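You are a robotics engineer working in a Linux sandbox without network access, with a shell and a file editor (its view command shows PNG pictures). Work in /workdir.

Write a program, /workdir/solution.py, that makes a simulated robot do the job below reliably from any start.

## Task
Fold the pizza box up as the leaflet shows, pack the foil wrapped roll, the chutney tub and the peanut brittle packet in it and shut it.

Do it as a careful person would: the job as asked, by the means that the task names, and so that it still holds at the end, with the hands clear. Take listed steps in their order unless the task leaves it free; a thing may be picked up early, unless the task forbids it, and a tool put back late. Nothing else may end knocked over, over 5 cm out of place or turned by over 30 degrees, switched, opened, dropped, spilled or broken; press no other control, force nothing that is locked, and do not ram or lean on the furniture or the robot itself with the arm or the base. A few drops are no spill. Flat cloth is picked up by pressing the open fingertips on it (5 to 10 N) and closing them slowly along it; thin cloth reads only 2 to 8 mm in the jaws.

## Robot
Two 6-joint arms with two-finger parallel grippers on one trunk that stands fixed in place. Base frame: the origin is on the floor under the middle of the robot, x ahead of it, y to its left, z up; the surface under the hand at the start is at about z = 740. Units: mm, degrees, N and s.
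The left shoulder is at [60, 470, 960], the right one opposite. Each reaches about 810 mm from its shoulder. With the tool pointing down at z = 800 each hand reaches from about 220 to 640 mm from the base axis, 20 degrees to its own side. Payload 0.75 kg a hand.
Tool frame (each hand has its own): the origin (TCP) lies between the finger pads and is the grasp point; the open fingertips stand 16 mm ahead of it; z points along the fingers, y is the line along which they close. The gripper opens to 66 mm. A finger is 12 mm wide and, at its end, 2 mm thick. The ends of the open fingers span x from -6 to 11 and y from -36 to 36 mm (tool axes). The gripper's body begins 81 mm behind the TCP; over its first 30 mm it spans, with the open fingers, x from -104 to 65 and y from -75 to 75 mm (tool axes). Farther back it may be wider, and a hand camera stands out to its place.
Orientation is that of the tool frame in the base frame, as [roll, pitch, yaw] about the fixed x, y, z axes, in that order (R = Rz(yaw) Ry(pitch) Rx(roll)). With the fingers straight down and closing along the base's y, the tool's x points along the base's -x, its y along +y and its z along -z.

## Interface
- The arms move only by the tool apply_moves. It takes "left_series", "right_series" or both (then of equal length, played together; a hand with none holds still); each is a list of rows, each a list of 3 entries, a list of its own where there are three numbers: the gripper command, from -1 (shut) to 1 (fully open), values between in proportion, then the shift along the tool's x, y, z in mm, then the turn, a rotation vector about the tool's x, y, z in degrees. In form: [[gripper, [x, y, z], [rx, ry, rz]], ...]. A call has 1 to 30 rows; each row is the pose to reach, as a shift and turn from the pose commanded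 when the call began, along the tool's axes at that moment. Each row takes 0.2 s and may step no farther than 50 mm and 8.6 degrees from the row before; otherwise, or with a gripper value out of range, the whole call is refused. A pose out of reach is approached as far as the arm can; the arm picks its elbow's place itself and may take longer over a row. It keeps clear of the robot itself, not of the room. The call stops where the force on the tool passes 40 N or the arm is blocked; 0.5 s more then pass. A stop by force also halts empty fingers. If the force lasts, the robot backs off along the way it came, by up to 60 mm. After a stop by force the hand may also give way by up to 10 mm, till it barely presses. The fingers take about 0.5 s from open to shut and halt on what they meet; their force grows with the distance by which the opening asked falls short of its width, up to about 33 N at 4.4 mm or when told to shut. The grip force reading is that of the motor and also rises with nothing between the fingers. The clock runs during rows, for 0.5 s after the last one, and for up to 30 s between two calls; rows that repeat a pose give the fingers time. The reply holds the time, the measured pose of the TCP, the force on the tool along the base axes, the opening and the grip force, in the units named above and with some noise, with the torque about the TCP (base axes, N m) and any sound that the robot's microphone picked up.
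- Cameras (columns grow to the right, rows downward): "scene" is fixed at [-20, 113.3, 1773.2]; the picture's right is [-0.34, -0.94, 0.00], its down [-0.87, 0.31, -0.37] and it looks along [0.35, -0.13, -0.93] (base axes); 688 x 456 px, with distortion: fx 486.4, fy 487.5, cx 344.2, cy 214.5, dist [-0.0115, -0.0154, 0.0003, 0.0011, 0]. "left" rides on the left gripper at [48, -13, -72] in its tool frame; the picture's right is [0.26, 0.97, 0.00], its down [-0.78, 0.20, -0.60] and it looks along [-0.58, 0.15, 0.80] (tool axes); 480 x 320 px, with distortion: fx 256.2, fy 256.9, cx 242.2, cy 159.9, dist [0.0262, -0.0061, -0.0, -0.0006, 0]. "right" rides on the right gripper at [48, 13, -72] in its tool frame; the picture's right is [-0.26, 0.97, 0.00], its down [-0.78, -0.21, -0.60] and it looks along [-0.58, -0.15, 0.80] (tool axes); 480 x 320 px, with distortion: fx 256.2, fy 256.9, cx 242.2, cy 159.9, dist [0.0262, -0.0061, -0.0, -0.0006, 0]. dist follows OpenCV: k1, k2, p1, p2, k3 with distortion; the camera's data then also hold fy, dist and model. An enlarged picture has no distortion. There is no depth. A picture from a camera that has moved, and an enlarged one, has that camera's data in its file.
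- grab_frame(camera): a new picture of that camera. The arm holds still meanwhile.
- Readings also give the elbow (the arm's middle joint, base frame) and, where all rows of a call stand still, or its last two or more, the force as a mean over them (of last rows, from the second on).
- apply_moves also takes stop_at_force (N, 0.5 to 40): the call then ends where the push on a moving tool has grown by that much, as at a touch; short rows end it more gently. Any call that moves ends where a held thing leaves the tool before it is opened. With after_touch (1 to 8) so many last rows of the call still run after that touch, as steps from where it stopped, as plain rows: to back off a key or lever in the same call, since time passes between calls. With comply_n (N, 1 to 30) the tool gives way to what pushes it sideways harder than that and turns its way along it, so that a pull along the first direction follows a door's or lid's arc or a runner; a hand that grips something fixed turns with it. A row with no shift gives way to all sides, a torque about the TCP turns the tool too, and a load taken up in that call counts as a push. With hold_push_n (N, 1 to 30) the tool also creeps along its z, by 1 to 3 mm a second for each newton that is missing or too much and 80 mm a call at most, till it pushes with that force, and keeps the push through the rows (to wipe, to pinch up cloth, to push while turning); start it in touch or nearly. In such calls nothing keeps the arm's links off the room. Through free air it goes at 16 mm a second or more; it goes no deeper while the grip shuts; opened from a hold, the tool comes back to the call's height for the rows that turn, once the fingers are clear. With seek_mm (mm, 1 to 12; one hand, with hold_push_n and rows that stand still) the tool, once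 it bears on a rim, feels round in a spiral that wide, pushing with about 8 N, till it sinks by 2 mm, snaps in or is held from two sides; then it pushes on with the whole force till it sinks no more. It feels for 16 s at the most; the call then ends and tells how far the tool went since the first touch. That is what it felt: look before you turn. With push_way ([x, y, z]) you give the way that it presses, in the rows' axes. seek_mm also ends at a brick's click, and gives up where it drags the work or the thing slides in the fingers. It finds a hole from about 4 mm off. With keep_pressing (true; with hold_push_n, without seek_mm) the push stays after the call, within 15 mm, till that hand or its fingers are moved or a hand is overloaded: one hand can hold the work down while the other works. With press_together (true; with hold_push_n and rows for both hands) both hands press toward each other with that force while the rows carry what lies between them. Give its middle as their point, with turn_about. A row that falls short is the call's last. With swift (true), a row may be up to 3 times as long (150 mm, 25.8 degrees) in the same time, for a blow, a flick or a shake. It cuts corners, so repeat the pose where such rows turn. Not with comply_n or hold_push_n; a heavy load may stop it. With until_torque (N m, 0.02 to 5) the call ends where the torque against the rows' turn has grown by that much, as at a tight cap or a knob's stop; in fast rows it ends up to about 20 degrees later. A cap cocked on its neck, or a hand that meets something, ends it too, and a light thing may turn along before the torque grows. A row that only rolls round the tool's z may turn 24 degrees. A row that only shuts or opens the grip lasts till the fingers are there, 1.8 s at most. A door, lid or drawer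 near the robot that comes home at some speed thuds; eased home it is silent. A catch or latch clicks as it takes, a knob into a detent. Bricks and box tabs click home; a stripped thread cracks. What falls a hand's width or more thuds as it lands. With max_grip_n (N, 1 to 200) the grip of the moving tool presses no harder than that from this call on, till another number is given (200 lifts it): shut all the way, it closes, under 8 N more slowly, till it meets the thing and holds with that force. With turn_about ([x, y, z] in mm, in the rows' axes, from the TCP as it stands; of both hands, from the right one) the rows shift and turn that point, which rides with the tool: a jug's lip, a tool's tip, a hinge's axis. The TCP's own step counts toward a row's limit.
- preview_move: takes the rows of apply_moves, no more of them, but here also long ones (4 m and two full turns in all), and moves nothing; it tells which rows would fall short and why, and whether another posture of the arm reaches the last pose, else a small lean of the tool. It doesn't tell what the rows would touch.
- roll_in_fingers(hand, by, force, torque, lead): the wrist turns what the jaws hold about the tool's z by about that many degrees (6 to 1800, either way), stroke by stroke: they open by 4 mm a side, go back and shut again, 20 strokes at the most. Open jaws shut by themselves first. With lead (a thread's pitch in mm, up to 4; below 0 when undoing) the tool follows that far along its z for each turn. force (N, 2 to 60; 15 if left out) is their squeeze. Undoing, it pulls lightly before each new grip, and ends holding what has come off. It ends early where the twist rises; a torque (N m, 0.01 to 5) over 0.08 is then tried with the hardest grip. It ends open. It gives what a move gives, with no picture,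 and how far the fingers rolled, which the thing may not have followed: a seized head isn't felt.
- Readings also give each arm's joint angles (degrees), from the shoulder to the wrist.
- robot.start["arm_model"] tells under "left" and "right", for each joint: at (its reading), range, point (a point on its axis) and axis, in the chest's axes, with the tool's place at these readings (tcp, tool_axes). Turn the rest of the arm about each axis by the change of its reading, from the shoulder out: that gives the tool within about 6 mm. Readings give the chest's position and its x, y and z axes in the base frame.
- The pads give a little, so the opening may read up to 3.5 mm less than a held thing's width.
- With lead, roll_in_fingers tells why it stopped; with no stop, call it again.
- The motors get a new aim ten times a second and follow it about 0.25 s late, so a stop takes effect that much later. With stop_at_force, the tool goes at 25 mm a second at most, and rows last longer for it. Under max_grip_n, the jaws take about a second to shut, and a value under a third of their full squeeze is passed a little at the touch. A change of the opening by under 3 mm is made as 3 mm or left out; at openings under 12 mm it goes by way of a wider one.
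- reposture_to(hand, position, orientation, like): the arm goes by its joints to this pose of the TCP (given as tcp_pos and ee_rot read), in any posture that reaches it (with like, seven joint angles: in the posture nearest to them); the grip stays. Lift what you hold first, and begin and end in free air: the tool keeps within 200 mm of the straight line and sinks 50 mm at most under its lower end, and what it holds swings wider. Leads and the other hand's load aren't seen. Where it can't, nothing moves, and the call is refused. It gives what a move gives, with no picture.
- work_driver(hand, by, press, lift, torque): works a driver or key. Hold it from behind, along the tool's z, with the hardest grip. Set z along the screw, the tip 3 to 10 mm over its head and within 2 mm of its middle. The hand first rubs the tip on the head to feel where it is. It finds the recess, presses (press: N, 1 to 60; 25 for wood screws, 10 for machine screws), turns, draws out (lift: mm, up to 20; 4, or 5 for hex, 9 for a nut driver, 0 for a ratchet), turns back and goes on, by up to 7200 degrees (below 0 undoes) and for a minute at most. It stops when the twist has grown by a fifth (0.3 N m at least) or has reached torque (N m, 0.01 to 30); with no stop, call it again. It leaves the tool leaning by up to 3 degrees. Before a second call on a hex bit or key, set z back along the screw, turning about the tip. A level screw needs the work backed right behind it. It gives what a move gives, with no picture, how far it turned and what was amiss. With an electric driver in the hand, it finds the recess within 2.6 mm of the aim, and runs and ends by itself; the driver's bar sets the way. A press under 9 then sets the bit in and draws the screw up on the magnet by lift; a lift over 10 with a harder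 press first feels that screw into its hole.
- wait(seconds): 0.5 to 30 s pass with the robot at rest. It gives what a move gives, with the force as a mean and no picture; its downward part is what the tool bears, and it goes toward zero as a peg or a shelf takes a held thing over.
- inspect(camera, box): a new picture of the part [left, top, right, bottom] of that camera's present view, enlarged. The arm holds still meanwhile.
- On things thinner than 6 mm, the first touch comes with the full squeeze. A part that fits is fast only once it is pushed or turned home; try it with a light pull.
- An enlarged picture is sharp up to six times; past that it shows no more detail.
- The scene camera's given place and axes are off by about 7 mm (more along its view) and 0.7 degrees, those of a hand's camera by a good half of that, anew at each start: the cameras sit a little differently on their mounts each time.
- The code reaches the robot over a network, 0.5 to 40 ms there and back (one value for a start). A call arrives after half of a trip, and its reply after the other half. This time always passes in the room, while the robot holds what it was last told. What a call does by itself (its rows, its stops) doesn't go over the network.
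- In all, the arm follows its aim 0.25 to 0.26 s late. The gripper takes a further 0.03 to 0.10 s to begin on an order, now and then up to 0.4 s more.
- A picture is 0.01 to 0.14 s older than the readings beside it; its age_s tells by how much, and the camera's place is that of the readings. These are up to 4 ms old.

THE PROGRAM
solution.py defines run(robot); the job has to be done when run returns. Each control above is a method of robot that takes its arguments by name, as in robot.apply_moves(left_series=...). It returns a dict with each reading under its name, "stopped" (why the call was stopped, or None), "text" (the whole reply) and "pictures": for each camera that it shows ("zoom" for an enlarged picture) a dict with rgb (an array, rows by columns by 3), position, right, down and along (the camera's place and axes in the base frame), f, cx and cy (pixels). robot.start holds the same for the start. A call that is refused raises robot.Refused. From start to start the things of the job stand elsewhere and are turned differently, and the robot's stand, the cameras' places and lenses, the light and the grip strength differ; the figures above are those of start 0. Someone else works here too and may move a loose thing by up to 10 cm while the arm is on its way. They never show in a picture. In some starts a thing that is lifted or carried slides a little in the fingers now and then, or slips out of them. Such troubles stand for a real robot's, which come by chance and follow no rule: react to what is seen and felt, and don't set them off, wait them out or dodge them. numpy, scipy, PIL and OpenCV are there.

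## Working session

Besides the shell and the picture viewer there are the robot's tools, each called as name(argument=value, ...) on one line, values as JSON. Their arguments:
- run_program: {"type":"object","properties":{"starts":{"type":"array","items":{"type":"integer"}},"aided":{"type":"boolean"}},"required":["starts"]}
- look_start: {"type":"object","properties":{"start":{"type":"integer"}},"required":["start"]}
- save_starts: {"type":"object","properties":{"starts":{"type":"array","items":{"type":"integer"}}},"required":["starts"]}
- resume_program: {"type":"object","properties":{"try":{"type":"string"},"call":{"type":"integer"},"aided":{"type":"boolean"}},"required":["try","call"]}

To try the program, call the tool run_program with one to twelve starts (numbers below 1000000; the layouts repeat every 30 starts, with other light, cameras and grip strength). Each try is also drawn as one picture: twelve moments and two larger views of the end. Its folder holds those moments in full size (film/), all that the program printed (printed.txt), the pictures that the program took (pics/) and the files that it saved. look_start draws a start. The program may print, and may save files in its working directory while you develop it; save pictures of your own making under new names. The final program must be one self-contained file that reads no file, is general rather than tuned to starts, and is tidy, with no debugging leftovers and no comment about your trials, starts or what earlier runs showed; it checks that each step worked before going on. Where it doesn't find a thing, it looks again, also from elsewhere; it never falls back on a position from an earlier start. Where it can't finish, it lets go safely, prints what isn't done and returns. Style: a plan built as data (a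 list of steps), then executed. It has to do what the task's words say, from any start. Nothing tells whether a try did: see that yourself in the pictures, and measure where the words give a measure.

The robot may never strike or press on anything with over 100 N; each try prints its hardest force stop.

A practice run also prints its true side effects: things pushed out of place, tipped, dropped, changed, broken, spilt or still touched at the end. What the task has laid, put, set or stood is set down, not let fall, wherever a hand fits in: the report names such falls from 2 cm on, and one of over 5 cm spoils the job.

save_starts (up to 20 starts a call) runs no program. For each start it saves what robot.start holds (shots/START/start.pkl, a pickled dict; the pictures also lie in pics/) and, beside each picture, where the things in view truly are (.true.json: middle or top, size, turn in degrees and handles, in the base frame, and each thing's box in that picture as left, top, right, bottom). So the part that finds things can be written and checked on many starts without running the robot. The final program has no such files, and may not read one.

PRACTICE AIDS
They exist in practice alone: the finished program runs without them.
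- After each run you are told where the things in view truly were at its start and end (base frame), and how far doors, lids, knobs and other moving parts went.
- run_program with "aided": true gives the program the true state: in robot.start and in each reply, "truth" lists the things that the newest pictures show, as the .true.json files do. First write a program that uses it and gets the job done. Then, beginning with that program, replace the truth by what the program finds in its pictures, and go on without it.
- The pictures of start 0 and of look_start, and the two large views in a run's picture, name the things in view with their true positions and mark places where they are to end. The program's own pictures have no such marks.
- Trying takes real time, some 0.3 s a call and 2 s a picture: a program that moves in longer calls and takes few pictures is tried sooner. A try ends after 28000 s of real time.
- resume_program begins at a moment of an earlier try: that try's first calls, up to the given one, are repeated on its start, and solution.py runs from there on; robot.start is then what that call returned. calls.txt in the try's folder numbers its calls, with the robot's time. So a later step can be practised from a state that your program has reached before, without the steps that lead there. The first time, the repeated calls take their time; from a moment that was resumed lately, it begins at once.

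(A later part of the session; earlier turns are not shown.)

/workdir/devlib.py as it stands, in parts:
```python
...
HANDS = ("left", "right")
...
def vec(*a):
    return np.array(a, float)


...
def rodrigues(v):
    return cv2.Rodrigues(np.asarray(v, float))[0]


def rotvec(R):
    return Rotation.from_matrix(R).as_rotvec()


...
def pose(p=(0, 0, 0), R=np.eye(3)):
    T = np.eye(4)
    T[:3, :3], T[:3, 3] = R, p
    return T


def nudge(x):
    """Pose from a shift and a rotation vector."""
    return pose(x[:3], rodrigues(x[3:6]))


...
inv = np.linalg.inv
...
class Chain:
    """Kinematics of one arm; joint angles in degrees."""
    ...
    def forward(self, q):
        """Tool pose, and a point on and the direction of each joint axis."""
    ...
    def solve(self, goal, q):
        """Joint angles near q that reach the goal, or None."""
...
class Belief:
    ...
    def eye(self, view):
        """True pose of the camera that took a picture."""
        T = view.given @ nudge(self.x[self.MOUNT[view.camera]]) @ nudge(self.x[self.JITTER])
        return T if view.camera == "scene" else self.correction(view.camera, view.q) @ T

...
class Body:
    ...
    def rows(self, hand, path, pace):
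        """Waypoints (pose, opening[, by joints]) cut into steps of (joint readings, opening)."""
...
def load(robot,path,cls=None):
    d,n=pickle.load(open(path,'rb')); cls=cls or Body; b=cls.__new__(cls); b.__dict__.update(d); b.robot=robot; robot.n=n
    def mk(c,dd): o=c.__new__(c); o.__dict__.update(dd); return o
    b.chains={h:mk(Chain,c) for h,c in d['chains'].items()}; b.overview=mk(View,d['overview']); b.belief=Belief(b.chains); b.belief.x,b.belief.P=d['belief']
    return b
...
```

```bash
cd /workdir && cat src/a_geom.py
```

```text
import cv2
import numpy as np
from scipy.ndimage import map_coordinates
from scipy.spatial import cKDTree
from scipy.spatial.transform import Rotation

TABLE = 740.0
CARD = 2.8
HANDS = ("left", "right")
TIP = np.array([2.5, 0.0, 16.0])      # middle of the shut fingertips, tool frame
JAW = 66.0


class Trouble(Exception):
    """A step cannot be finished."""


# ---------------------------------------------------------------- poses

def vec(*a):
    return np.array(a, float)


def unit(v):
    return np.asarray(v, float) / np.linalg.norm(v)


def rodrigues(v):
    return cv2.Rodrigues(np.asarray(v, float))[0]


def rotvec(R):
    return Rotation.from_matrix(R).as_rotvec()


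def spin(axis, degrees):
    return rodrigues(np.radians(degrees) * unit(axis))


def pose(p=(0, 0, 0), R=np.eye(3)):
    T = np.eye(4)
    T[:3, :3], T[:3, 3] = R, p
    return T


def nudge(x):
    """Pose from a shift and a rotation vector."""
    return pose(x[:3], rodrigues(x[3:6]))


def hinge(point, axis, degrees):
    R = spin(axis, degrees)
    return pose(point - R @ point, R)


def apply(T, P):
    return np.asarray(P, float) @ T[:3, :3].T + T[:3, 3]


def aim(along, camera_side):
    """Tool axes with the fingers pointing `along` and the hand's camera toward `camera_side`."""
    z = unit(along)
    x = unit(camera_side - z * (z @ camera_side))
    return np.c_[x, np.cross(z, x), z]


def blend(A, B, t):
    turn = rodrigues(t * rotvec(A[:3, :3].T @ B[:3, :3]))
    return pose(A[:3, 3] + t * (B[:3, 3] - A[:3, 3]), A[:3, :3] @ turn)


def gap(A, B):
    """Distance (mm) and angle (degrees) between two poses."""
    return np.linalg.norm(A[:3, 3] - B[:3, 3]), np.degrees(np.linalg.norm(rotvec(A[:3, :3].T @ B[:3, :3])))


X, Y, Z = np.eye(3)
DOWN = aim(-Z, -X)
inv = np.linalg.inv


# ---------------------------------------------------------------- the blank
# Box frame: origin under the middle of the floor panel, y toward the front wall, z up.

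def both_halves(half):
    return half + [(-x, y) for x, y in half[::-1]]


def make_panels():
    """name -> (parent, point on the crease, crease axis, outline when flat)"""
    panels = {
        "floor": (None, None, None, both_halves([(81.5, -86.5), (81.5, 86.5)])),
        "front": ("floor", (0, 86.5), X, both_halves([(81.5, 86.5), (82.7, 93), (82.7, 137.6)])),
        "top": ("front", (0, 137.6), X, both_halves([(78.5, 137.6), (78.5, 144.3)])),
        "inner": ("top", (0, 144.3), X, both_halves(
            [(78.5, 144.3), (75.5, 192), (62, 192), (60, 195), (30, 195), (28, 192)])),
        "back": ("floor", (0, -86.5), -X, both_halves([(81, -137.7), (81, -86.5)])),
        "lid": ("back", (0, -137.7), -X, both_halves([(77, -300), (77, -137.7)])),
        "flap": ("lid", (0, -300), -X, both_halves([(60, -343), (71.5, -300)])),
    }
    side = [(81.5, -83.2), (132, -83.2), (132, 83.2), (81.5, 83.2)]
    ear = [(84.7, 83.2), (130.2, 83.2), (130.2, 121), (120.2, 142), (84.7, 142)]
    wing = [(77, -293), (119.6, -277), (119.6, -191), (111, -175), (101, -160), (92, -150.5), (84, -145.5), (77, -144)]
    for s, name in SIDES.items():
        def put(points, sy=1):
            return [(s * x, sy * y) for x, y in points][::s * sy]
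        panels[name + " side"] = ("floor", (s * 81.5, 0), -s * Y, put(side))
        panels[name + " front ear"] = (name + " side", (0, 83.2), X, put(ear))
        panels[name + " back ear"] = (name + " side", (0, -83.2), -X, put(ear, -1))
        panels[name + " wing"] = ("lid", (s * 77, 0), -s * Y, put(wing))
    return panels


SIDES = {1: "far", -1: "near"}
PANELS = make_panels()
CREASES = list(PANELS)[1:]
SLOTS = [[(s * x, y) for x, y in [(26.5, 77), (26.5, 81.5), (63, 81.5), (63, 77)]][::s] for s in SIDES]


def panel_poses(angles):
    """Where each flat panel has gone, in the box frame, at these crease angles."""
    poses = {"floor": np.eye(4)}
    for name in CREASES:
        parent, point, axis, _ = PANELS[name]
        poses[name] = poses[parent] @ hinge(vec(*point, CARD / 2), axis, angles.get(name, 0.0))
    return poses


def carried_by(name, crease):
    return name is not None and (name == crease or carried_by(PANELS[name][0], crease))


def sample_edges():
    points, tangents, owners = [], [], []
    for i, (name, panel) in enumerate(PANELS.items()):
        for outline in [panel[3]] + (SLOTS if name == "floor" else []):
            outline = np.array(outline, float)
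            for a, b in zip(outline, np.roll(outline, -1, 0)):
                n = max(1, int(np.linalg.norm(b - a) / 1.5))
                for z in (0, CARD):
                    points += [[*(a + (k + 0.5) / n * (b - a)), z] for k in range(n)]
                    tangents += [[*unit(b - a), 0]] * n
                    owners += [i] * n
    return np.array(points), np.array(tangents), np.array(owners)


EDGE_POINTS, EDGE_TANGENTS, EDGE_OWNERS = sample_edges()
CARRIED = np.array([[carried_by(name, crease) for crease in CREASES] for name in PANELS])


# ---------------------------------------------------------------- the arms

class Chain:
    """Kinematics of one arm; joint angles in degrees."""
    USED = [0, 1, 3, 4, 5, 6]

    def __init__(self, model, chest):
        def pick(key):
            return np.array(model[key], float)[self.USED]
        self.zero, self.range = pick("at"), pick("range")
        self.points = pick("point") + chest
        self.axes = np.array([unit(a) for a in pick("axis")])
        self.tool = pose(model["tcp"] + chest, Rotation.from_matrix(np.transpose(model["tool_axes"])).as_matrix())

    def forward(self, q):
        """Tool pose, and a point on and the direction of each joint axis."""
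        T, points, axes = np.eye(4), [], []
        for point, axis, angle in zip(self.points, self.axes, q - self.zero):
            points.append(apply(T, point))
            axes.append(T[:3, :3] @ axis)
            T = T @ hinge(point, axis, angle)
        return T @ self.tool, np.array(points), np.array(axes)

    def solve(self, goal, q):
        """Joint angles near q that reach the goal, or None."""
        q = np.array(q, float)
        for _ in range(40):
            T, points, axes = self.forward(q)
            miss = np.r_[goal[:3, 3] - T[:3, 3], 200 * cv2.Rodrigues(goal[:3, :3] @ T[:3, :3].T)[0].ravel()]
            if np.linalg.norm(miss) < 0.05:
                return q
            J = np.r_[np.cross(axes, T[:3, 3] - points).T, 200 * axes.T]
            step = np.linalg.solve(J.T @ J + 10 * np.eye(6), J.T @ miss)
            q += np.degrees(step * min(1, 0.3 / np.abs(step).max()))
        return None

    def natural(self, goal):
        """A first guess at the elbow-up posture for a goal."""
        reach = apply(goal, (0, 0, -200)) - self.points[1]
        start = self.points[4] - self.points[1]
        swing = np.degrees(np.arctan2(np.cross(start, reach)[2], start[:2] @ reach[:2])) * self.axes[0][2]
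        q = vec(self.zero[0] + swing, 30, 85, 0, 65, 0)
        T, _, axes = self.forward(q)
        q[5] = np.degrees(np.arctan2(np.cross(T[:3, 0], goal[:3, 0]) @ axes[5], T[:3, 0] @ goal[:3, 0]))
        return q

    def margin(self, q):
        """Degrees left to the nearest joint limit or to a straight elbow."""
        if q is None:
            return -90.0
        return min((q - self.range[:, 0]).min(), (self.range[:, 1] - q).min(), q[2] - 20)
```

```bash
cd /workdir && cat src/b_vision.py
```

```text
# ---------------------------------------------------------------- pictures

def sample(image, uv):
    return map_coordinates(image, uv.T[::-1], order=1, mode="nearest")


class View:
    """One picture with its camera's data. Edge points are kept undistorted, about the picture's centre."""

    def __init__(self, camera, picture):
        self.camera, self.rgb, self.f = camera, picture["rgb"], picture["f"]
        self.K = np.array([[self.f, 0, picture["cx"]], [0, picture.get("fy", self.f), picture["cy"]], [0, 0, 1.0]])
        self.dist = np.array(picture.get("dist", np.zeros(5)), float)
        axes = np.c_[picture["right"], picture["down"], picture["along"]]
        self.given = pose(picture["position"], Rotation.from_matrix(axes).as_matrix())
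        self.smooth = cv2.GaussianBlur(self.rgb.astype(np.float32), (0, 0), 0.7)
        self.warmth = (self.smooth[..., 0] - self.smooth[..., 2]) / (self.smooth.sum(2) + 20)
        self.q = self.width = None

    def ideal(self, uv):
        if not len(uv):
            return np.zeros((0, 2))
        return cv2.undistortPoints(np.asarray(uv, float).reshape(-1, 1, 2), self.K, self.dist).reshape(-1, 2) * self.f

    def pixels(self, in_camera):
        points = np.asarray(in_camera, float).reshape(-1, 1, 3)
        return cv2.projectPoints(points, np.zeros(3), np.zeros(3), self.K, self.dist)[0].reshape(-1, 2)

    def card_outline(self):
        """Points where brown card borders on the blue table, with outward normals."""
        red, warmth = self.smooth[..., 0], self.warmth
        tint = red - self.smooth[..., 2]
        found = []
        for across, (a, b) in enumerate(((tint[:-1], tint[1:]), (tint[:, :-1], tint[:, 1:]))):
            v, u = np.nonzero(a * b < 0)
            t = a[v, u] / (a[v, u] - b[v, u])
            found.append(np.c_[u + t * across, v + t * (1 - across)])
        uv = np.vstack(found)
        gy, gx = np.gradient(cv2.GaussianBlur(np.clip(warmth, -0.12, 0.12), (0, 0), 1.2))
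        n = -np.c_[sample(gx, uv), sample(gy, uv)]
        n /= np.linalg.norm(n, axis=1)[:, None] + 1e-9
        brown = (warmth > 0.1) & (warmth < 0.3)
        card_red = np.median(red[brown]) if brown.any() else 255
        good = (np.maximum(sample(warmth, uv - 2 * n), sample(warmth, uv - 3.5 * n)) > 0.085)
        good &= np.minimum(sample(warmth, uv + 2 * n), sample(warmth, uv + 3.5 * n)) < -0.07
        good &= (sample(warmth, uv - 5 * n) < 0.33) & (sample(red, uv - 5 * n) > 0.45 * card_red)
        return self.ideal(uv[good]), n[good]

    def dark_outline(self):
        """Points where something black borders on anything lighter, with outward normals."""
        light = self.smooth.sum(2) + 20
        level = np.log(light)
        v, u = np.nonzero(cv2.Canny(np.clip((level - 3) * 60, 0, 255).astype(np.uint8), 25, 60, L2gradient=True))
        gy, gx = np.gradient(level)
        uv, n = np.c_[u, v].astype(float), np.c_[gx[v, u], gy[v, u]]
        n /= np.linalg.norm(n, axis=1)[:, None] + 1e-9
        dark, bright = sample(light, uv - 4 * n), sample(light, uv + 4 * n)
        good = (bright > 1.6 * dark) & (dark < 0.5 * np.percentile(light, 85))
        uv, n, half = uv[good], n[good], (dark + bright)[good] / 2
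        for _ in range(3):
            slope = np.maximum(sample(light, uv + n / 2) - sample(light, uv - n / 2), 1)
            uv = uv + n * np.clip((half - sample(light, uv)) / slope, -1, 1)[:, None]
        return self.ideal(uv), n


def project_edges(points, tangents, f):
    """Ideal pixels and picture normals of edge points given in the camera's frame."""
    xy = points[:, :2] / np.maximum(points[:, 2:], 1)
    way = tangents[:, :2] - xy * tangents[:, 2:]
    way /= np.linalg.norm(way, axis=1)[:, None] + 1e-9
    return xy * f, np.c_[way[:, 1], -way[:, 0]]


def finger_edges(width):
    """Points and tangents along the outline of both fingertips, tool frame."""
    points, tangents = [], []
    for s in (1, -1):
        y = width / 2 + 0.1
        for a, b in (((7.2, y + 2.86, 16), (13.5, y + 14.9, -14)), ((-1.5, y, 16), (6.5, y, 16)),
                     ((-2.3, y, 16), (-14.5, y + 3.5, -19))):
            a, b = vec(*a) * (1, s, 1), vec(*b) * (1, s, 1)
            points += [a + t * (b - a) for t in np.linspace(0.08, 0.92, 25)]
            tangents += [b - a] * 25
    return np.array(points), np.array(tangents)


def placed_edges(poses, which=slice(None)):
    T = np.array(list(poses.values()))[EDGE_OWNERS[which]]
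    points = np.einsum("nij,nj->ni", T[:, :3, :3], EDGE_POINTS[which]) + T[:, :3, 3]
    return points, np.einsum("nij,nj->ni", T[:, :3, :3], EDGE_TANGENTS[which])


def silhouette(view, poses):
    """Edge points on the box's outer outline: indices, ideal pixels, outward normals. Poses: camera frame."""
    points, tangents = placed_edges(poses)
    xy, n = project_edges(points, tangents, view.f)
    border = 80
    origin = view.K[:2, 2] + border
    mask = np.zeros([2 * (size + 2 * border) for size in view.rgb.shape[:2]], np.uint8)

    def corners(name, outline, heights):
        P = apply(poses[name], [(x, y, z) for z in heights for x, y in outline])
        return ((P[:, :2] / np.maximum(P[:, 2:], 10) * view.f + origin) * 32).clip(-1e7, 1e7).astype(np.int32)

    for name, panel in PANELS.items():
        if name == "inner":
            for z in (0, CARD / 2, CARD):
                cv2.fillPoly(mask, [corners(name, panel[3], [z])], 1, shift=4)
        else:
            cv2.fillConvexPoly(mask, cv2.convexHull(corners(name, panel[3], (0, CARD))), 1, shift=4)
        for slot in SLOTS if name == "floor" else ():
            cv2.fillConvexPoly(mask, corners(name, slot, [CARD / 2]), 0, shift=4)

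    def bare(p):
        u, v = np.round((p + origin) * 2).clip(-1, 1e6).astype(int).T
        inside = (u >= 0) & (v >= 0) & (u < mask.shape[1]) & (v < mask.shape[0])
        return inside & (mask[v * inside, u * inside] == 0)

    ahead, behind = bare(xy + n), bare(xy - n)
    which = np.nonzero((ahead != behind) & (points[:, 2] > 15))[0]
    return which, xy[which], np.where(ahead[:, None], n, -n)[which]


def pair(xy, n, other_xy, other_n, radius):
    """For each edge point the nearest like-facing other one, and whether it is near enough."""
    weight = 2 * radius + 3
    far, nearest = cKDTree(np.c_[other_xy, weight * other_n]).query(np.c_[xy, weight * n])
    return nearest, far < 2.5 * radius + 3


def pixel_slopes(points, n, f):
    """How far an edge moves along its normal for each mm that its point moves in the camera's frame."""
    return np.c_[n, -(n * points[:, :2]).sum(1) / points[:, 2]] * f / points[:, 2:]


class Belief:
    """Joint estimate, with covariance, of the arms' and cameras' errors, the box's pose and its crease angles."""
    JOINTS = {"left": slice(0, 6), "right": slice(6, 12)}
    FOOT = {"left": slice(12, 18), "right": slice(18, 24)}
    MOUNT = {"left": slice(24, 30), "right": slice(30, 36), "scene": slice(36, 42)}
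    BOX = slice(42, 48)
    FOLDS = slice(48, 48 + len(CREASES))
    JITTER = slice(FOLDS.stop, FOLDS.stop + 6)

    def __init__(self, chains):
        self.chains = chains
        self.x = np.zeros(self.JITTER.stop)
        joints, foot = [1.0, 1.0, 1.2, 2.5, 2.5, 2.5], [1.5] * 3 + [0.003] * 3
        mount, scene = [3, 3, 4] + [0.005] * 3, [6, 6, 12] + [0.012] * 3
        spread = joints * 2 + foot * 2 + mount * 2 + scene + [1] * 6 + [0.1] * len(CREASES) + [1] * 6
        self.P = np.diag(np.square(spread))

    def reset(self, part, value, spread):
        """Forget what is known about a part of the state and start it anew."""
        self.x[part] = value
        self.P[part, :] = 0
        self.P[:, part] = 0
        self.P[part, part] = np.diag(np.square(np.broadcast_to(spread, self.x[part].shape)))

    def loosen(self, shift, turn):
        """The box may have slid on the table."""
        self.P[self.BOX, self.BOX] += np.diag(np.square([shift, shift, 0.1, 0.001, 0.001, np.radians(turn)]))

    def expect(self, crease, angle, spread):
        i = self.FOLDS.start + CREASES.index(crease)
        self.reset(slice(i, i + 1), angle, spread)

    @property
    def box(self):
        b = self.x[self.BOX]
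        return pose(b[:3], rodrigues([b[3], b[4], 0]) @ rodrigues(b[5] * Z))

    @property
    def angles(self):
        return dict(zip(CREASES, self.x[self.FOLDS]))

    def doubt(self, crease):
        i = self.FOLDS.start + CREASES.index(crease)
        return np.sqrt(self.P[i, i])

    def foot(self, hand):
        shoulder = pose(self.chains[hand].points[1])
        return shoulder @ nudge(self.x[self.FOOT[hand]]) @ inv(shoulder)

    def correction(self, hand, q):
        """Turns a pose as read at joint readings q into the true one."""
        chain = self.chains[hand]
        return self.foot(hand) @ chain.forward(q + self.x[self.JOINTS[hand]])[0] @ inv(chain.forward(q)[0])

    def joints_for(self, hand, goal, q):
        """Joint readings near q at which the tool truly stands at the goal, or None."""
        offsets = self.x[self.JOINTS[hand]]
        true = self.chains[hand].solve(inv(self.foot(hand)) @ goal, q + offsets)
        return None if true is None else true - offsets

    def eye(self, view):
        """True pose of the camera that took a picture."""
        T = view.given @ nudge(self.x[self.MOUNT[view.camera]]) @ nudge(self.x[self.JITTER])
        return T if view.camera == "scene" else self.correction(view.camera, view.q) @ T

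    def eye_slopes(self, view):
        """Shift and turn of the camera, in its own axes, for each entry of the state."""
        G = np.zeros((6, len(self.x)))
        G[:, self.MOUNT[view.camera]] = G[:, self.JITTER] = np.eye(6)
        if view.camera != "scene":
            T = self.eye(view)
            _, points, axes = self.chains[view.camera].forward(view.q)
            back = np.kron(np.eye(2), T[:3, :3].T)
            G[:, self.JOINTS[view.camera]] = back @ np.radians(np.c_[np.cross(axes, T[:3, 3] - points), axes]).T
            lever = np.cross(np.eye(3), T[:3, 3] - points[1]).T
            G[:, self.FOOT[view.camera]] = back @ np.block([[np.eye(3), lever], [np.zeros((3, 3)), np.eye(3)]])
        return G

    def refine(self, measure, radii):
        """Robust Gauss-Newton update; measure(radius) gives misses (px), their slopes and their noise."""
        x0, prior, H = self.x.copy(), inv(self.P), None
        for radius in radii:
            miss, J, noise = measure(radius)
            if len(miss) < 12:
                self.x = x0
                return np.zeros(0)
            w = 1 / (1 + (2 * miss / radius) ** 2) / np.maximum(noise, 2 * radius) ** 2
            H = J.T @ (J * w[:, None]) + prior
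            self.x = self.x - np.linalg.solve(H, J.T @ (w * miss) + prior @ (self.x - x0))
        self.P = inv(H)
        return miss

    def see_fingers(self, view, tool):
        """Learn how a hand's camera sits on its mount from its own fingertips. `tool` is the pose as read."""
        seen, facing = view.dark_outline()
        if len(seen) < 50:
            return 0.0
        points, tangents = finger_edges(view.width)
        middles = np.c_[np.full(len(points), 2), np.sign(points[:, 1]) * (view.width / 2 + 3), np.zeros(len(points))]

        def measure(radius):
            T = inv(view.given @ nudge(self.x[self.MOUNT[view.camera]])) @ tool
            P = apply(T, points)
            xy, n = project_edges(P, tangents @ T[:3, :3].T, view.f)
            n *= np.sign(((xy - project_edges(apply(T, middles), P, view.f)[0]) * n).sum(1))[:, None]
            nearest, good = pair(xy, n, seen, facing, radius)
            slopes = pixel_slopes(P, n, view.f)
            J = np.zeros((len(P), len(self.x)))
            J[:, self.MOUNT[view.camera]] = -np.c_[slopes, np.cross(P, slopes)]
            return ((xy - seen[nearest]) * n).sum(1)[good], J[good], 3.0

        return np.sum(np.abs(self.refine(measure, (25, 15, 10, 6, 4, 2, 1.5, 1.5))) < 0.8) / len(points)

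    def see_box(self, view, reach):
        """Fit the box to a picture, searching `reach` mm wide. Gives the share of the outline that fits."""
        seen, facing = view.card_outline()
        if len(seen) < 30:
            return 0.0
        self.reset(self.JITTER, 0, [0.01] * 3 + [1e-5] * 3 if view.camera == "scene" else [0.5] * 3 + [0.003] * 3)
        scale = view.f / np.linalg.norm(self.eye(view)[:3, 3] - self.box[:3, 3])
        G = self.eye_slopes(view)

        def measure(radius):
            world = inv(self.eye(view))
            box = world @ self.box
            poses = {name: box @ T for name, T in panel_poses(self.angles).items()}
            which, xy, n = silhouette(view, poses)
            if len(which) < 12:
                return [], None, None
            nearest, good = pair(seen, facing, xy, n, radius)
            which, xy, n = which[nearest[good]], xy[nearest[good]], n[nearest[good]]
            P = placed_edges(poses, which)[0]
            slopes = pixel_slopes(P, n, view.f)
            J = -np.c_[slopes, np.cross(P, slopes)] @ G
            J[:, self.BOX] = np.c_[slopes @ world[:3, :3], np.cross(P - box[:3, 3], slopes) @ world[:3, :3]]
            for i, crease in enumerate(CREASES):
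                _, point, axis, _ = PANELS[crease]
                swing = np.cross(poses[crease][:3, :3] @ axis, P - apply(poses[crease], (*point, CARD / 2)))
                J[:, self.FOLDS.start + i] = np.radians((swing * slopes).sum(1)) * CARRIED[EDGE_OWNERS[which], i]
            return ((xy - seen[good]) * n).sum(1), J, 3.0 * max(1, scale)

        radii = [r for r in reach * scale * 0.7 ** np.arange(14) if r > 1.5] + [1.5] * 3
        miss = self.refine(measure, radii)
        return np.sum(np.abs(miss) < max(1.2, scale)) / len(seen)
```

```bash
cd /workdir && cat src/c_motion.py src/dev.py; cat tmp/servo.py
```

```text
# ---------------------------------------------------------------- the robot

def finger(R, point, width=0.0, which=0):
    """Tool pose that puts the inner end of one fingertip (which: +1, -1; 0 for the middle) at a point."""
    return pose(point - R @ (TIP + which * width / 2 * Y), R)


class Body:
    """The robot, driven in true coordinates."""

    def __init__(self, robot):
        self.robot, self.reply = robot, robot.start
        chest = np.array(robot.start["chest position"], float)
        self.chains = {h: Chain(robot.start["arm_model"][h], chest) for h in HANDS}
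        self.belief = Belief(self.chains)
        self.overview = View("scene", robot.start["pictures"]["scene"])
        self.wanted = {h: self.q(h) for h in HANDS}      # joint readings aimed at
        self.sent = {h: self.chains[h].forward(self.q(h))[0] for h in HANDS}
        self.trim = {h: np.zeros(6) for h in HANDS}
        self.jaw = {h: JAW for h in HANDS}

    def q(self, hand):
        return np.array(self.reply[hand + "_joint angles"], float)[Chain.USED]

    def read(self, hand):
        R = Rotation.from_euler("xyz", self.reply[hand + "_ee_rot"], degrees=True).as_matrix()
        return pose(self.reply[hand + "_tcp_pos"], R)

    def tool(self, hand):
        return self.belief.correction(hand, self.q(hand)) @ self.read(hand)

    def goal(self, hand):
        q = self.wanted[hand]
        return self.belief.correction(hand, q) @ self.chains[hand].forward(q)[0]

    def width(self, hand):
        return self.reply[hand + "_grip_width"]

    def posture(self, hand, goal):
        """Joint readings for a goal in the elbow-up posture, or None."""
        q = self.belief.joints_for(hand, goal, self.chains[hand].natural(goal))
        if q is not None:
            q[5] = (q[5] + 180) % 360 - 180
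        return q

    def rows(self, hand, path, pace):
        """Waypoints (pose, opening[, by joints]) cut into steps of (joint readings, opening)."""
        chain, rows = self.chains[hand], []
        here, q, jaw = self.goal(hand), self.wanted[hand], self.jaw[hand]
        for goal, opening, *by_joints in path:
            goal, jaw = here if goal is None else goal, jaw if opening is None else opening
            far, turn = gap(here, goal)
            if by_joints:
                end = self.posture(hand, goal)
                n = 1 if end is None else int(max(far / pace, np.abs(end - q).max() / 5, turn / 5)) + 1
                steps = [end] if end is None else list(np.linspace(q, end, n + 1)[1:])
            else:
                n, steps = int(max(far / pace, turn / min(6, pace / 2))) + 1, []
                for i in range(n):
                    steps.append(q if q is None else self.belief.joints_for(hand, blend(here, goal, (i + 1) / n), q))
                    q = steps[-1]
            if min(map(chain.margin, steps)) < 0:
                raise Trouble(f"the {hand} hand cannot reach {goal[:3, 3].round()}")
            rows += [(step, jaw) for step in steps]
            here, q = goal, steps[-1]
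        return rows

    def move(self, pace=30.0, **paths):
        """Run both hands' waypoints together. False if the robot stopped."""
        options = {k: paths.pop(k) for k in list(paths) if k not in HANDS}
        plans = {h: self.rows(h, path, pace) for h, path in paths.items()}
        count = max(map(len, plans.values()))
        for first in range(0, count, 30):
            series, last = {}, {}
            for h, rows in plans.items():
                series[h + "_series"] = []
                for i in range(first, min(first + 30, count)):
                    q, opening = rows[min(i, len(rows) - 1)]
                    last[h] = q, opening, self.chains[h].forward(q + self.trim[h])[0]
                    step = inv(self.sent[h]) @ last[h][2]
                    turn = np.degrees(rotvec(step[:3, :3]))
                    series[h + "_series"].append([2 * opening / JAW - 1, step[:3, 3].tolist(), turn.tolist()])
            self.reply = self.robot.apply_moves(**series, **options)
            for h in plans:
                self.wanted[h], self.jaw[h], self.sent[h] = last[h]
            if self.reply["stopped"]:
                for h in plans:
                    self.wanted[h], self.trim[h] = self.q(h), np.zeros(6)
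                    self.sent[h] = self.chains[h].forward(self.q(h))[0]
                return False
        return True

    def settle(self, *hands, within=1.2):
        """Work against friction and sag until the hands stand at their goals."""
        for _ in range(6):
            off = [h for h in hands if np.linalg.norm(apply(self.tool(h), TIP) - apply(self.goal(h), TIP)) > within]
            if not off:
                break
            for h in off:
                self.trim[h] += np.clip(self.wanted[h] - self.q(h), -1.5, 1.5)
            self.move(**{h: [(None, None)] for h in off})

    def picture(self, camera):
        view = View(camera, self.robot.grab_frame(camera=camera)["pictures"][camera])
        if camera != "scene":
            view.q, view.width = self.q(camera), self.width(camera)
        return view

    def enlarged(self, points, margin=10):
        """An enlarged scene picture that holds these points."""
        uv = self.overview.pixels(apply(inv(self.belief.eye(self.overview)), points))
        size = self.overview.rgb.shape[1::-1]
        box = np.r_[np.clip(uv.min(0) - margin, 0, np.subtract(size, 40)), np.clip(uv.max(0) + margin, 40, size)]
        return View("scene", self.robot.inspect(camera="scene", box=[int(b) for b in box])["pictures"]["zoom"])


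# ---- dev helpers
import pickle, os
np.set_printoptions(precision=1,suppress=True,linewidth=200)
TN={'right side':'near side','left side':'far side','front wall':'front','wall top':'top','inner wall':'inner','back wall':'back','lid':'lid','right front ear':'near front ear','left front ear':'far front ear','right back ear':'near back ear','left back ear':'far back ear','left lid wing':'far wing','right lid wing':'near wing','lid flap':'flap'}
def short(n): return ''.join(w[0] for w in n.split()) if ' ' in n else n
def truth(r):
    t=r.get('truth'); t=t['things'] if isinstance(t,dict) else t
    return {o['name']:o for o in t or []}
def tru(r):
    T=truth(r); s=''
    if 'pizza box' in T: b=T['pizza box']; s=f"box {[int(v) for v in b['centre']]} {(b['yaw'])%360-180:.0f} t{b['tilt']} "
    return s+' '.join(f"{short(v)}={T['pizza box '+k]['now']:.0f}" for k,v in TN.items() if 'pizza box '+k in T and abs(T['pizza box '+k]['now'])>0.5)
def LOG(*a):
    with open('log.txt','a') as f: print(*a,file=f)
class Rec:
    def __init__(s,robot): s.robot=robot; s.start=robot.start; s.Refused=robot.Refused; s.calls=[]; s.n=0; s.body=None
    def __getattr__(s,name):
        def f(**kw):
            r=getattr(s.robot,name)(**kw); s.n+=1; s.last=r
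            s.calls.append((name,kw,{k:v for k,v in r.items() if k!='pictures'}))
            if r.get('stopped'): LOG('STOP',s.n,r['stopped'])
            extra=[l for l in r['text'].split('\n') if not l.startswith(('left','right','chest','time_s','taken')) and 'times; it has' not in l]
            if extra: LOG('TEXT',s.n,extra)
            return r
        return f
def show(b,h,tag=''):
    B=inv(b.belief.box); p=apply(B@b.tool(h),TIP); g=apply(B@b.goal(h),TIP)
    LOG(b.robot.n,tag,h[0],'tip',p,'err',p-g,'F',B[:3,:3]@b.reply[h+'_contact_force'],'w',b.width(h),b.reply[h+'_grip_force'],'|',tru(b.reply))
def est(b):
    x=b.belief.x[Belief.BOX]; return f"est {x[:3]} {np.degrees(x[5]):.1f} "+' '.join(f"{short(k)}={v:.0f}~{b.belief.doubt(k):.0f}" for k,v in b.belief.angles.items() if abs(v)>1)
def overlay(belief,view,k=1):
    im=cv2.resize(view.rgb[...,::-1],None,fx=k,fy=k,interpolation=cv2.INTER_CUBIC); M=inv(belief.eye(view))@belief.box
    for (n,v),T in zip(PANELS.items(),panel_poses(belief.angles).values()):
        for poly in [v[3]]+(SLOTS if n=='floor' else []):
            poly=np.array(poly); P=np.vstack([np.linspace(a,b,12) for a,b in zip(poly,np.roll(poly,-1,0))])
            Q=apply(M@T,np.c_[P,np.full(len(P),CARD)]); ok=(Q[:,2]>10)&(np.linalg.norm(Q[:,:2],axis=1)<1.5*Q[:,2]); uv=(view.pixels(Q)+.5)*k-.5
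            for i in range(0,len(P)-1):
                if ok[i] and ok[i+1]: cv2.line(im,tuple((uv[i]*16).astype(int).tolist()),tuple((uv[i+1]*16).astype(int).tolist()),(0,255,0),1,cv2.LINE_AA,4)
    return im
def save(b,name):
    d=dict(b.__dict__); d.pop('robot'); d['belief']=(b.belief.x,b.belief.P); d['chains']={h:c.__dict__ for h,c in b.chains.items()}; d['overview']=b.overview.__dict__
    d['reply']={k:v for k,v in b.reply.items() if k!='pictures'}
    pickle.dump((d,b.robot.n),open(name+'.pkl','wb')); LOG('saved',name,'at call',b.robot.n)
def load(robot,path,cls=None):
    d,n=pickle.load(open(path,'rb')); cls=cls or Body; b=cls.__new__(cls); b.__dict__.update(d); b.robot=robot; robot.n=n
    def mk(c,dd): o=c.__new__(c); o.__dict__.update(dd); return o
    b.chains={h:mk(Chain,c) for h,c in d['chains'].items()}; b.overview=mk(View,d['overview']); b.belief=Belief(b.chains); b.belief.x,b.belief.P=d['belief']
    return b
def run(robot):
    r=Rec(robot)
    try: main(r)
    except Exception:
        import traceback; LOG(traceback.format_exc()); print(traceback.format_exc()[-300:])
    pickle.dump(r.calls,open('calls.pkl','wb'))
import sys,glob; sys.path.insert(0,'/workdir')
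from devlib import *
import matplotlib; matplotlib.use('Agg'); import matplotlib.pyplot as plt
fig,ax=plt.subplots(4,6,figsize=(18,10)); row=0
for f in sorted(glob.glob('runs/011*/servo.pkl')):
    am,D=pickle.load(open(f,'rb'))
    for hand in HANDS:
        K=Chain(am[hand],vec(0,0,960)); E=[];M=[];TAU=[]
        for h,q0,r0,q1,r1,F in D:
            if h!=hand: continue
            T,P,A=K.forward(r1); R=T[:3,:3]
            coms=[(P[1]+P[2])/2,(P[2]+P[3])/2,(P[3]+P[4])/2,P[4]+R[:,2]*40,P[4]+R[:,2]*110+R[:,0]*-10]; ms=[.8,.5,.4,.12,.55]
            TAU.append([sum(m*9.81*np.cross((c-P[j])/1000,[0,0,-1])@A[j] for k,(c,m) in enumerate(zip(coms,ms)) if k+1>=j) for j in range(6)])
            E.append(q1-r1); M.append(r1-r0)
        E,M,TAU=map(np.array,(E,M,TAU))
        for j in range(6): ax[row,j].scatter(TAU[:,j] if j else M[:,j],E[:,j],c=np.where(M[:,j]>.25,'r',np.where(M[:,j]<-.25,'b','0.7')),s=12); ax[row,j].grid()
        row+=1
plt.tight_layout(); plt.savefig('tmp/a.png',dpi=80)
```

```bash
cd /workdir && cat > tmp/servo.py <<'E'
import sys,glob; sys.path.insert(0,'/workdir')
from devlib import *
class Plot:
    def __init__(s,rows,cols,w=260,h=200): s.w,s.h=w,h; s.im=np.full((rows*h,cols*w,3),255,np.uint8)
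    def sc(s,r,c,x,y,col,title=''):
        x0,y0=c*s.w,r*s.h; xl,xh=x.min(),x.max()+1e-6; yl,yh=min(y.min(),0),max(y.max(),0)+1e-6
        f=lambda a,b:(int(x0+30+(a-xl)/(xh-xl)*(s.w-40)),int(y0+s.h-20-(b-yl)/(yh-yl)*(s.h-40)))
        cv2.line(s.im,f(xl,0),f(xh,0),(200,200,200))
        for a,b,k in zip(x,y,col): cv2.circle(s.im,f(a,b),2,k,-1)
        cv2.putText(s.im,f"{title} x {xl:.1f}..{xh:.1f} y {yl:.2f}..{yh:.2f}",(x0+2,y0+12),0,.38,(0,0,0))
P_=Plot(4,6); row=0
for f in sorted(glob.glob('runs/011*/servo.pkl')):
    am,D=pickle.load(open(f,'rb'))
    for hand in HANDS:
        K=Chain(am[hand],vec(0,0,960)); E=[];M=[];TAU=[]
        for h,q0,r0,q1,r1,F in D:
            if h!=hand: continue
            T,P,A=K.forward(r1); R=T[:3,:3]
            coms=[(P[1]+P[2])/2,(P[2]+P[3])/2,(P[3]+P[4])/2,P[4]+R[:,2]*40,P[4]+R[:,2]*110+R[:,0]*-10]; ms=[.8,.5,.4,.12,.55]
            TAU.append([sum(m*9.81*np.cross((c-P[j])/1000,[0,0,-1])@A[j] for k,(c,m) in enumerate(zip(coms,ms)) if k+1>=j) for j in range(6)])
            E.append(q1-r1); M.append(r1-r0)
        E,M,TAU=map(np.array,(E,M,TAU))
        for j in range(6): P_.sc(row,j,TAU[:,j] if j else M[:,j],E[:,j],[(0,0,255) if m>.25 else (255,0,0) if m<-.25 else (150,150,150) for m in M[:,j]],f"{hand[0]}{j}")
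        row+=1
cv2.imwrite('tmp/a.png',P_.im)
E
cat src/[a-c]_*.py src/dev.py > devlib.py; python3 tmp/servo.py; cat exp.py; ls runs
```

```text
def main(robot):
    b=Body(robot); rng=np.random.default_rng(0); D=[]
    b.move(left=[(pose([350,250,950],DOWN),None)],right=[(pose([350,-250,950],DOWN),None)])
    for i in range(24):
        g={}
        for h,s in (('left',1),('right',-1)):
            while True:
                R=spin(X,rng.uniform(-40,10)*s)@spin(Y,rng.uniform(-25,25))@spin(Z,rng.uniform(-100,20)*s)@DOWN
                T=pose([rng.uniform(290,470),s*rng.uniform(120,260),rng.uniform(820,880)],R); q=b.posture(h,T)
                if b.chains[h].margin(q)>12 and q[4]>25 and apply(T,(0,0,-200))[0]>260: break
            g[h]=[(T,None,True)]
        b.move(**g)
        for k in range(3):
            q0={h:b.wanted[h].copy() for h in HANDS}; r0={h:b.q(h) for h in HANDS}
            d={h:rng.choice([-1,1],6)*rng.uniform(.3,3.5,6) for h in HANDS}
            b.move(**{h:[(b.chains[h].forward(q0[h]+d[h])[0],None)] for h in HANDS},pace=6)
            for h in HANDS: D.append((h,q0[h],r0[h],b.wanted[h].copy(),b.q(h),b.reply[h+'_contact_force']))
    pickle.dump((robot.start['arm_model'],D),open('servo.pkl','wb'))
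003_start14
004_start11
005_start28
006_start12
006_start28
007_start28
008_start28
009_start28
010_start28
011_start21
011_start4
```

View /workdir/tmp/a.png

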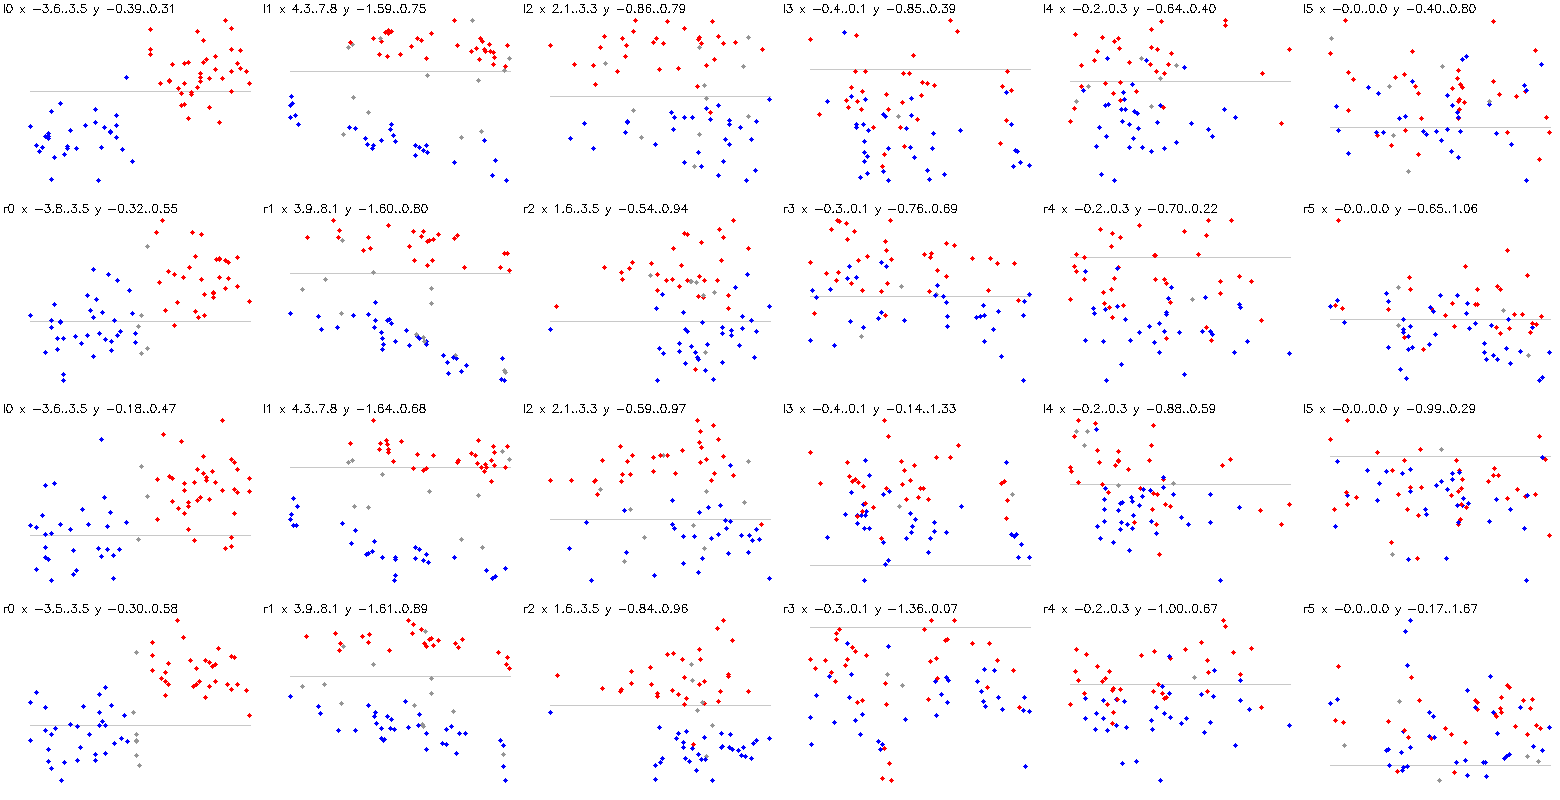

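View /workdir/start0/pics/000_scene.png

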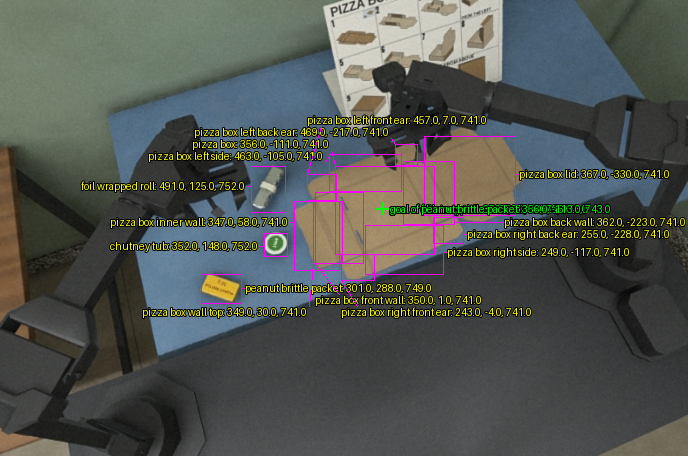

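```bash
cd /workdir && cat > tmp/servo2.py <<'E'
import sys,glob; sys.path.insert(0,'/workdir')
from devlib import *
from scipy.optimize import least_squares
np.set_printoptions(precision=2)
def rd(r,h): return pose(r[h+'_tcp_pos'],Rotation.from_euler('xyz',r[h+'_ee_rot'],degrees=True).as_matrix())
def tau(K,q):
    T,P,A=K.forward(q); R=T[:3,:3]
    coms=[(P[1]+P[2])/2,(P[2]+P[3])/2,(P[3]+P[4])/2,P[4]+R[:,2]*40,P[4]+R[:,2]*110+R[:,0]*-10]; ms=[.8,.5,.4,.12,.55]
    return np.array([sum(m*9.81*np.cross((c-P[j])/1000,[0,0,-1])@A[j] for k,(c,m) in enumerate(zip(coms,ms)) if k+1>=j) for j in range(6)])
for d in sorted(glob.glob('runs/011*')):
    am,D=pickle.load(open(d+'/servo.pkl','rb')); C=pickle.load(open(d+'/calls.pkl','rb'))
    st=pickle.load(open('shots/%s/start.pkl'%d.split('start')[1],'rb'))
    print(d,len(C),[c[2]['stopped'] for c in C if c[2]['stopped']])
    for h in HANDS:
        K=Chain(am[h],vec(0,0,960)); S=rd(st,h); qp=np.array(st[h+'_joint angles'])[Chain.USED]; rows=[]; mm=[]
        for n,kw,r in C:
            row=kw[h+'_series'][-1]; S=S@pose(row[1],rodrigues(np.radians(row[2])))
            q=np.array(r[h+'_joint angles'])[Chain.USED]; T=rd(r,h); E=inv(K.forward(q)[0])@T
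            mm.append(np.r_[T[:3,3]-K.forward(q)[0][:3,3],np.degrees(rotvec(E[:3,:3]))])
            qr=K.solve(T,q); rows.append((S.copy(),qr,qr-qp if len(rows) else qr*0)); qp=qr
        mm=np.array(mm); print(h,'read-fk mean',mm.mean(0),'sd',mm.std(0))
        S0=pose(rd(st,h)[:3,3]); rows=[r for i,r in enumerate(rows) if i>0]
        TAU=np.array([tau(K,r[1]) for r in rows]); M=np.array([r[2] for r in rows]); SG=np.sign(M)*(abs(M)>.3)
        def res(x):
            G=S0@nudge(x[:6]*[1,1,1,.01,.01,.01])@inv(S0); E=np.array([K.solve(G@r[0],r[1])-r[1] for r in rows])
            return ((E-SG*(x[6:12]+x[12:18]*abs(TAU))-x[18:24]*TAU)*abs(SG))
        s=least_squares(lambda x:np.r_[res(x).ravel(),.01*x],np.zeros(24),diff_step=None,x_scale=1,loss='soft_l1',f_scale=.2,jac='2-point',max_nfev=6) if 0 else None
        x=np.zeros(24)
        for it in range(2):
            r0=res(x).ravel(); J=np.array([(res(x+np.eye(24)[i]*.5).ravel()-r0)/.5 for i in range(24)]).T
            x=x-np.linalg.solve(J.T@J+np.diag([.001]*6+[.01]*6+[.3]*12),J.T@r0+np.r_[[.001]*6+[.01]*6+[.3]*12]*x)
        print(' G',x[:6],'fr',x[6:12],'fr*tau',x[12:18],'sag',x[18:24],'res',res(x).std(0))
E
python3 tmp/servo2.py
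```

```text
runs/011_start21 98 []
left read-fk mean [-0.1  -0.   -0.06  0.01  0.01 -0.01] sd [0.25 0.24 0.27 0.05 0.05 0.05]
 G [ 0.27 -0.28  6.31 -1.37 -0.85  0.01] fr [0.12 0.12 0.3  0.22 0.19 0.14] fr*tau [ 0.    0.1   0.04 -0.16 -0.17 -0.04] sag [ 0.   -0.13 -0.15 -0.57 -0.34 -0.16] res [0.11 0.14 0.2  0.2  0.18 0.23]
right read-fk mean [ 0.08  0.04 -0.02  0.   -0.01  0.01] sd [0.24 0.25 0.25 0.04 0.05 0.05]
 G [ 0.63 -0.05  5.91  1.04 -1.15 -0.04] fr [0.14 0.08 0.31 0.2  0.19 0.17] fr*tau [ 0.    0.1   0.01  0.11 -0.25  0.01] sag [ 0.   -0.16 -0.08 -0.67 -0.25 -0.2 ] res [0.13 0.17 0.25 0.2  0.17 0.28]
runs/011_start4 98 []
left read-fk mean [-0.02 -0.09  0.09  0.01 -0.01  0.  ] sd [0.22 0.23 0.27 0.04 0.05 0.06]
 G [ 0.34  0.1   5.79 -0.09 -1.48  0.09] fr [0.1  0.18 0.02 0.19 0.15 0.13] fr*tau [ 0.    0.09  0.13 -0.07 -0.   -0.01] sag [ 0.   -0.16 -0.07 -0.63 -0.39 -0.15] res [0.12 0.13 0.23 0.18 0.19 0.26]
right read-fk mean [-0.02  0.01  0.08 -0.01 -0.01  0.  ] sd [0.27 0.23 0.28 0.04 0.05 0.05]
 G [ 0.43  0.16  9.59  1.72 -0.96  0.16] fr [0.17 0.11 0.11 0.15 0.21 0.15] fr*tau [ 0.    0.09  0.1  -0.    0.18  0.06] sag [ 0.   -0.14 -0.1  -0.42 -0.35 -0.14] res [0.11 0.14 0.21 0.22 0.2  0.29]
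```

```bash
cd /workdir && cat > tmp/st.py <<'E'
import sys,glob; sys.path.insert(0,'/workdir')
from devlib import *
for i in list(range(0,30,3))+[4,21]:
    st=pickle.load(open(f'shots/{i}/start.pkl','rb'))
    print(i,*[ (st[h+'_tcp_pos'],st[h+'_ee_rot']) for h in HANDS])
E
python3 tmp/st.py; cat runs/010_start28/log.txt | head -40
```

```text
0 ([357.2, 217.0, 1002.9], [179.4, -0.6, 179.8]) ([329.5, -123.9, 1013.4], [-179.4, -0.6, -179.8])
3 ([383.6, 163.2, 969.8], [179.3, -0.6, 179.7]) ([322.2, -142.4, 1007.7], [-179.4, -0.5, -179.8])
6 ([324.0, 140.2, 1048.5], [179.3, -0.6, 179.8]) ([328.3, -128.2, 986.2], [-179.3, -0.5, -179.8])
9 ([382.7, 165.7, 983.3], [179.3, -0.6, 179.7]) ([379.3, -172.6, 987.8], [-179.4, -0.7, -179.8])
12 ([269.2, 104.0, 1059.6], [179.3, -0.5, 179.8]) ([320.4, -147.4, 1015.1], [-179.3, -0.6, -179.7])
15 ([332.4, 119.0, 1022.1], [179.3, -0.5, 179.9]) ([351.8, -224.3, 1032.3], [-179.5, -0.6, -180.0])
18 ([284.3, 46.9, 1044.2], [179.3, -0.5, 179.8]) ([397.8, -410.3, 1053.6], [-179.9, -0.7, -179.9])
21 ([328.8, 127.6, 1052.8], [179.3, -0.6, 179.8]) ([354.4, -220.3, 1036.2], [-179.5, -0.6, -179.9])
24 ([382.1, 314.9, 1022.2], [179.7, -0.7, 179.9]) ([347.9, -58.4, 981.0], [-179.2, -0.6, -179.8])
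27 ([392.4, 257.0, 996.0], [179.6, -0.8, 179.9]) ([282.5, -59.8, 1062.1], [-179.2, -0.4, -179.8])
4 ([420.8, 413.4, 1030.4], [179.8, -0.9, 179.9]) ([350.9, -19.8, 981.7], [-179.2, -0.7, -179.7])
21 ([328.8, 127.6, 1052.8], [179.3, -0.6, 179.8]) ([354.4, -220.3, 1036.2], [-179.5, -0.6, -179.9])
27  l tip [ 0.4 46.  10.1] err [ 0.4  1.  -1.9] F [ 5.  -6.6 -3.9] w 65.9 0.1 | box [367, -97, 741] 3 t0 
28  l tip [ 2.  43.7  4.8] err [ 2.  -1.3 11.8] F [-5.8  9.2  7.6] w 65.9 0.1 | box [367, -97, 741] 3 t0 
30  r tip [107.1 -39.3  16.5] err [-0.4  0.7  0.8] F [3.8 2.2 3.9] w 65.9 0.0 | box [368, -98, 741] 3 t0 
look right 0.82 est [367.7 -96.2 740. ] 3.6 
look left 0.60 est [367.6 -96.  740. ] 3.6 
33  r tip [105.8 -40.2  11.5] err [ 0.3 -0.2  0.7] F [3.8 1.2 2.8] w 65.9 0.1 | box [368, -98, 741] 3 t0 
34 2 tip [137.2 -41.2   2. ] F [3.6, 2.6, 3.9] box [368, -98, 741] 3 t0 
35 0 tip [137.  -41.2   0.6] F [-5.9, -4.3, 7.8] box [368, -98, 741] 3 t0 
36 -2 tip [137.2 -41.2   0.6] F [-6.3, -4.6, 9.5] box [368, -98, 741] 3 t0 
37 -4 tip [137.4 -41.2   0.5] F [-9.9, -6.7, 13.1] box [368, -98, 741] 3 t0 
saved down at call 37
38 135 tip [137.4 -41.3   0.5] F [8.9, 3.5, 11.5] box [368, -98, 741] 3 t0 
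39 132 tip [137.2 -41.2   0.6] F [10.3, 4.3, 9.1] box [368, -98, 741] 3 t0 
40 129 tip [136.8 -41.3   0.6] F [15.2, 8.0, 6.3] box [368, -98, 741] 3 t0 
41 126 tip [136.8 -41.5   0.9] F [18.9, 9.5, 4.4] box [368, -98, 741] 3 t0 
look right 0.83 est [367.7 -96.  740. ] 3.6 
43 0 tip [135.9 -41.9   0.7] F [17.7, 9.7, 2.2] box [368, -98, 741] 3 t0 
44 5 tip [134.4 -42.2   0.7] F [15.2, 9.1, 0.2] box [368, -98, 741] 3 t0 
45 10 tip [131.5 -44.6   0.6] F [10.0, 5.6, -1.9] box [367, -99, 741] 3 t0 
46 15 tip [129.3 -47.    0.6] F [16.8, 8.3, -4.1] box [366, -99, 741] 2 t0 
47 20 tip [127.  -49.4   0.6] F [16.9, 7.1, -7.4] box [365, -100, 741] 1 t0 
49 25 tip [125.3 -51.4   1.7] F [17.7, 7.7, -8.7] box [363, -101, 742] 1 t0 fs=1
50 30 tip [123.9 -52.3   4.8] F [16.7, 8.2, -9.2] box [362, -101, 741] 0 t0 fs=3
51 40 tip [112.7 -44.7  11.6] F [15.1, 9.9, -5.9] box [362, -101, 741] 0 t0 fs=1
52 50 tip [106.2 -44.6  16.9] F [15.6, 9.1, -5.8] box [362, -101, 741] 0 t0 fs=1
54 60 tip [100.4 -44.8  20.9] F [15.4, 10.0, -6.0] box [362, -101, 741] 0 t0 fs=1
55 70 tip [ 92.8 -45.2  25.3] F [14.4, 8.8, -5.0] box [362, -102, 741] 0 t0 fs=1
56 80 tip [ 84.6 -44.6  27.9] F [13.8, 8.4, -5.6] box [362, -102, 741] 0 t0 fs=1
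57 90 tip [ 77.7 -44.6  28.7] F [13.2, 8.9, -5.3] box [362, -102, 741] 0 t0 fs=1
59 off tip [106.9 -44.1  68.7] F [-9.3, -6.9, 0.2] box [362, -102, 741] 0 t0 fs=1
```

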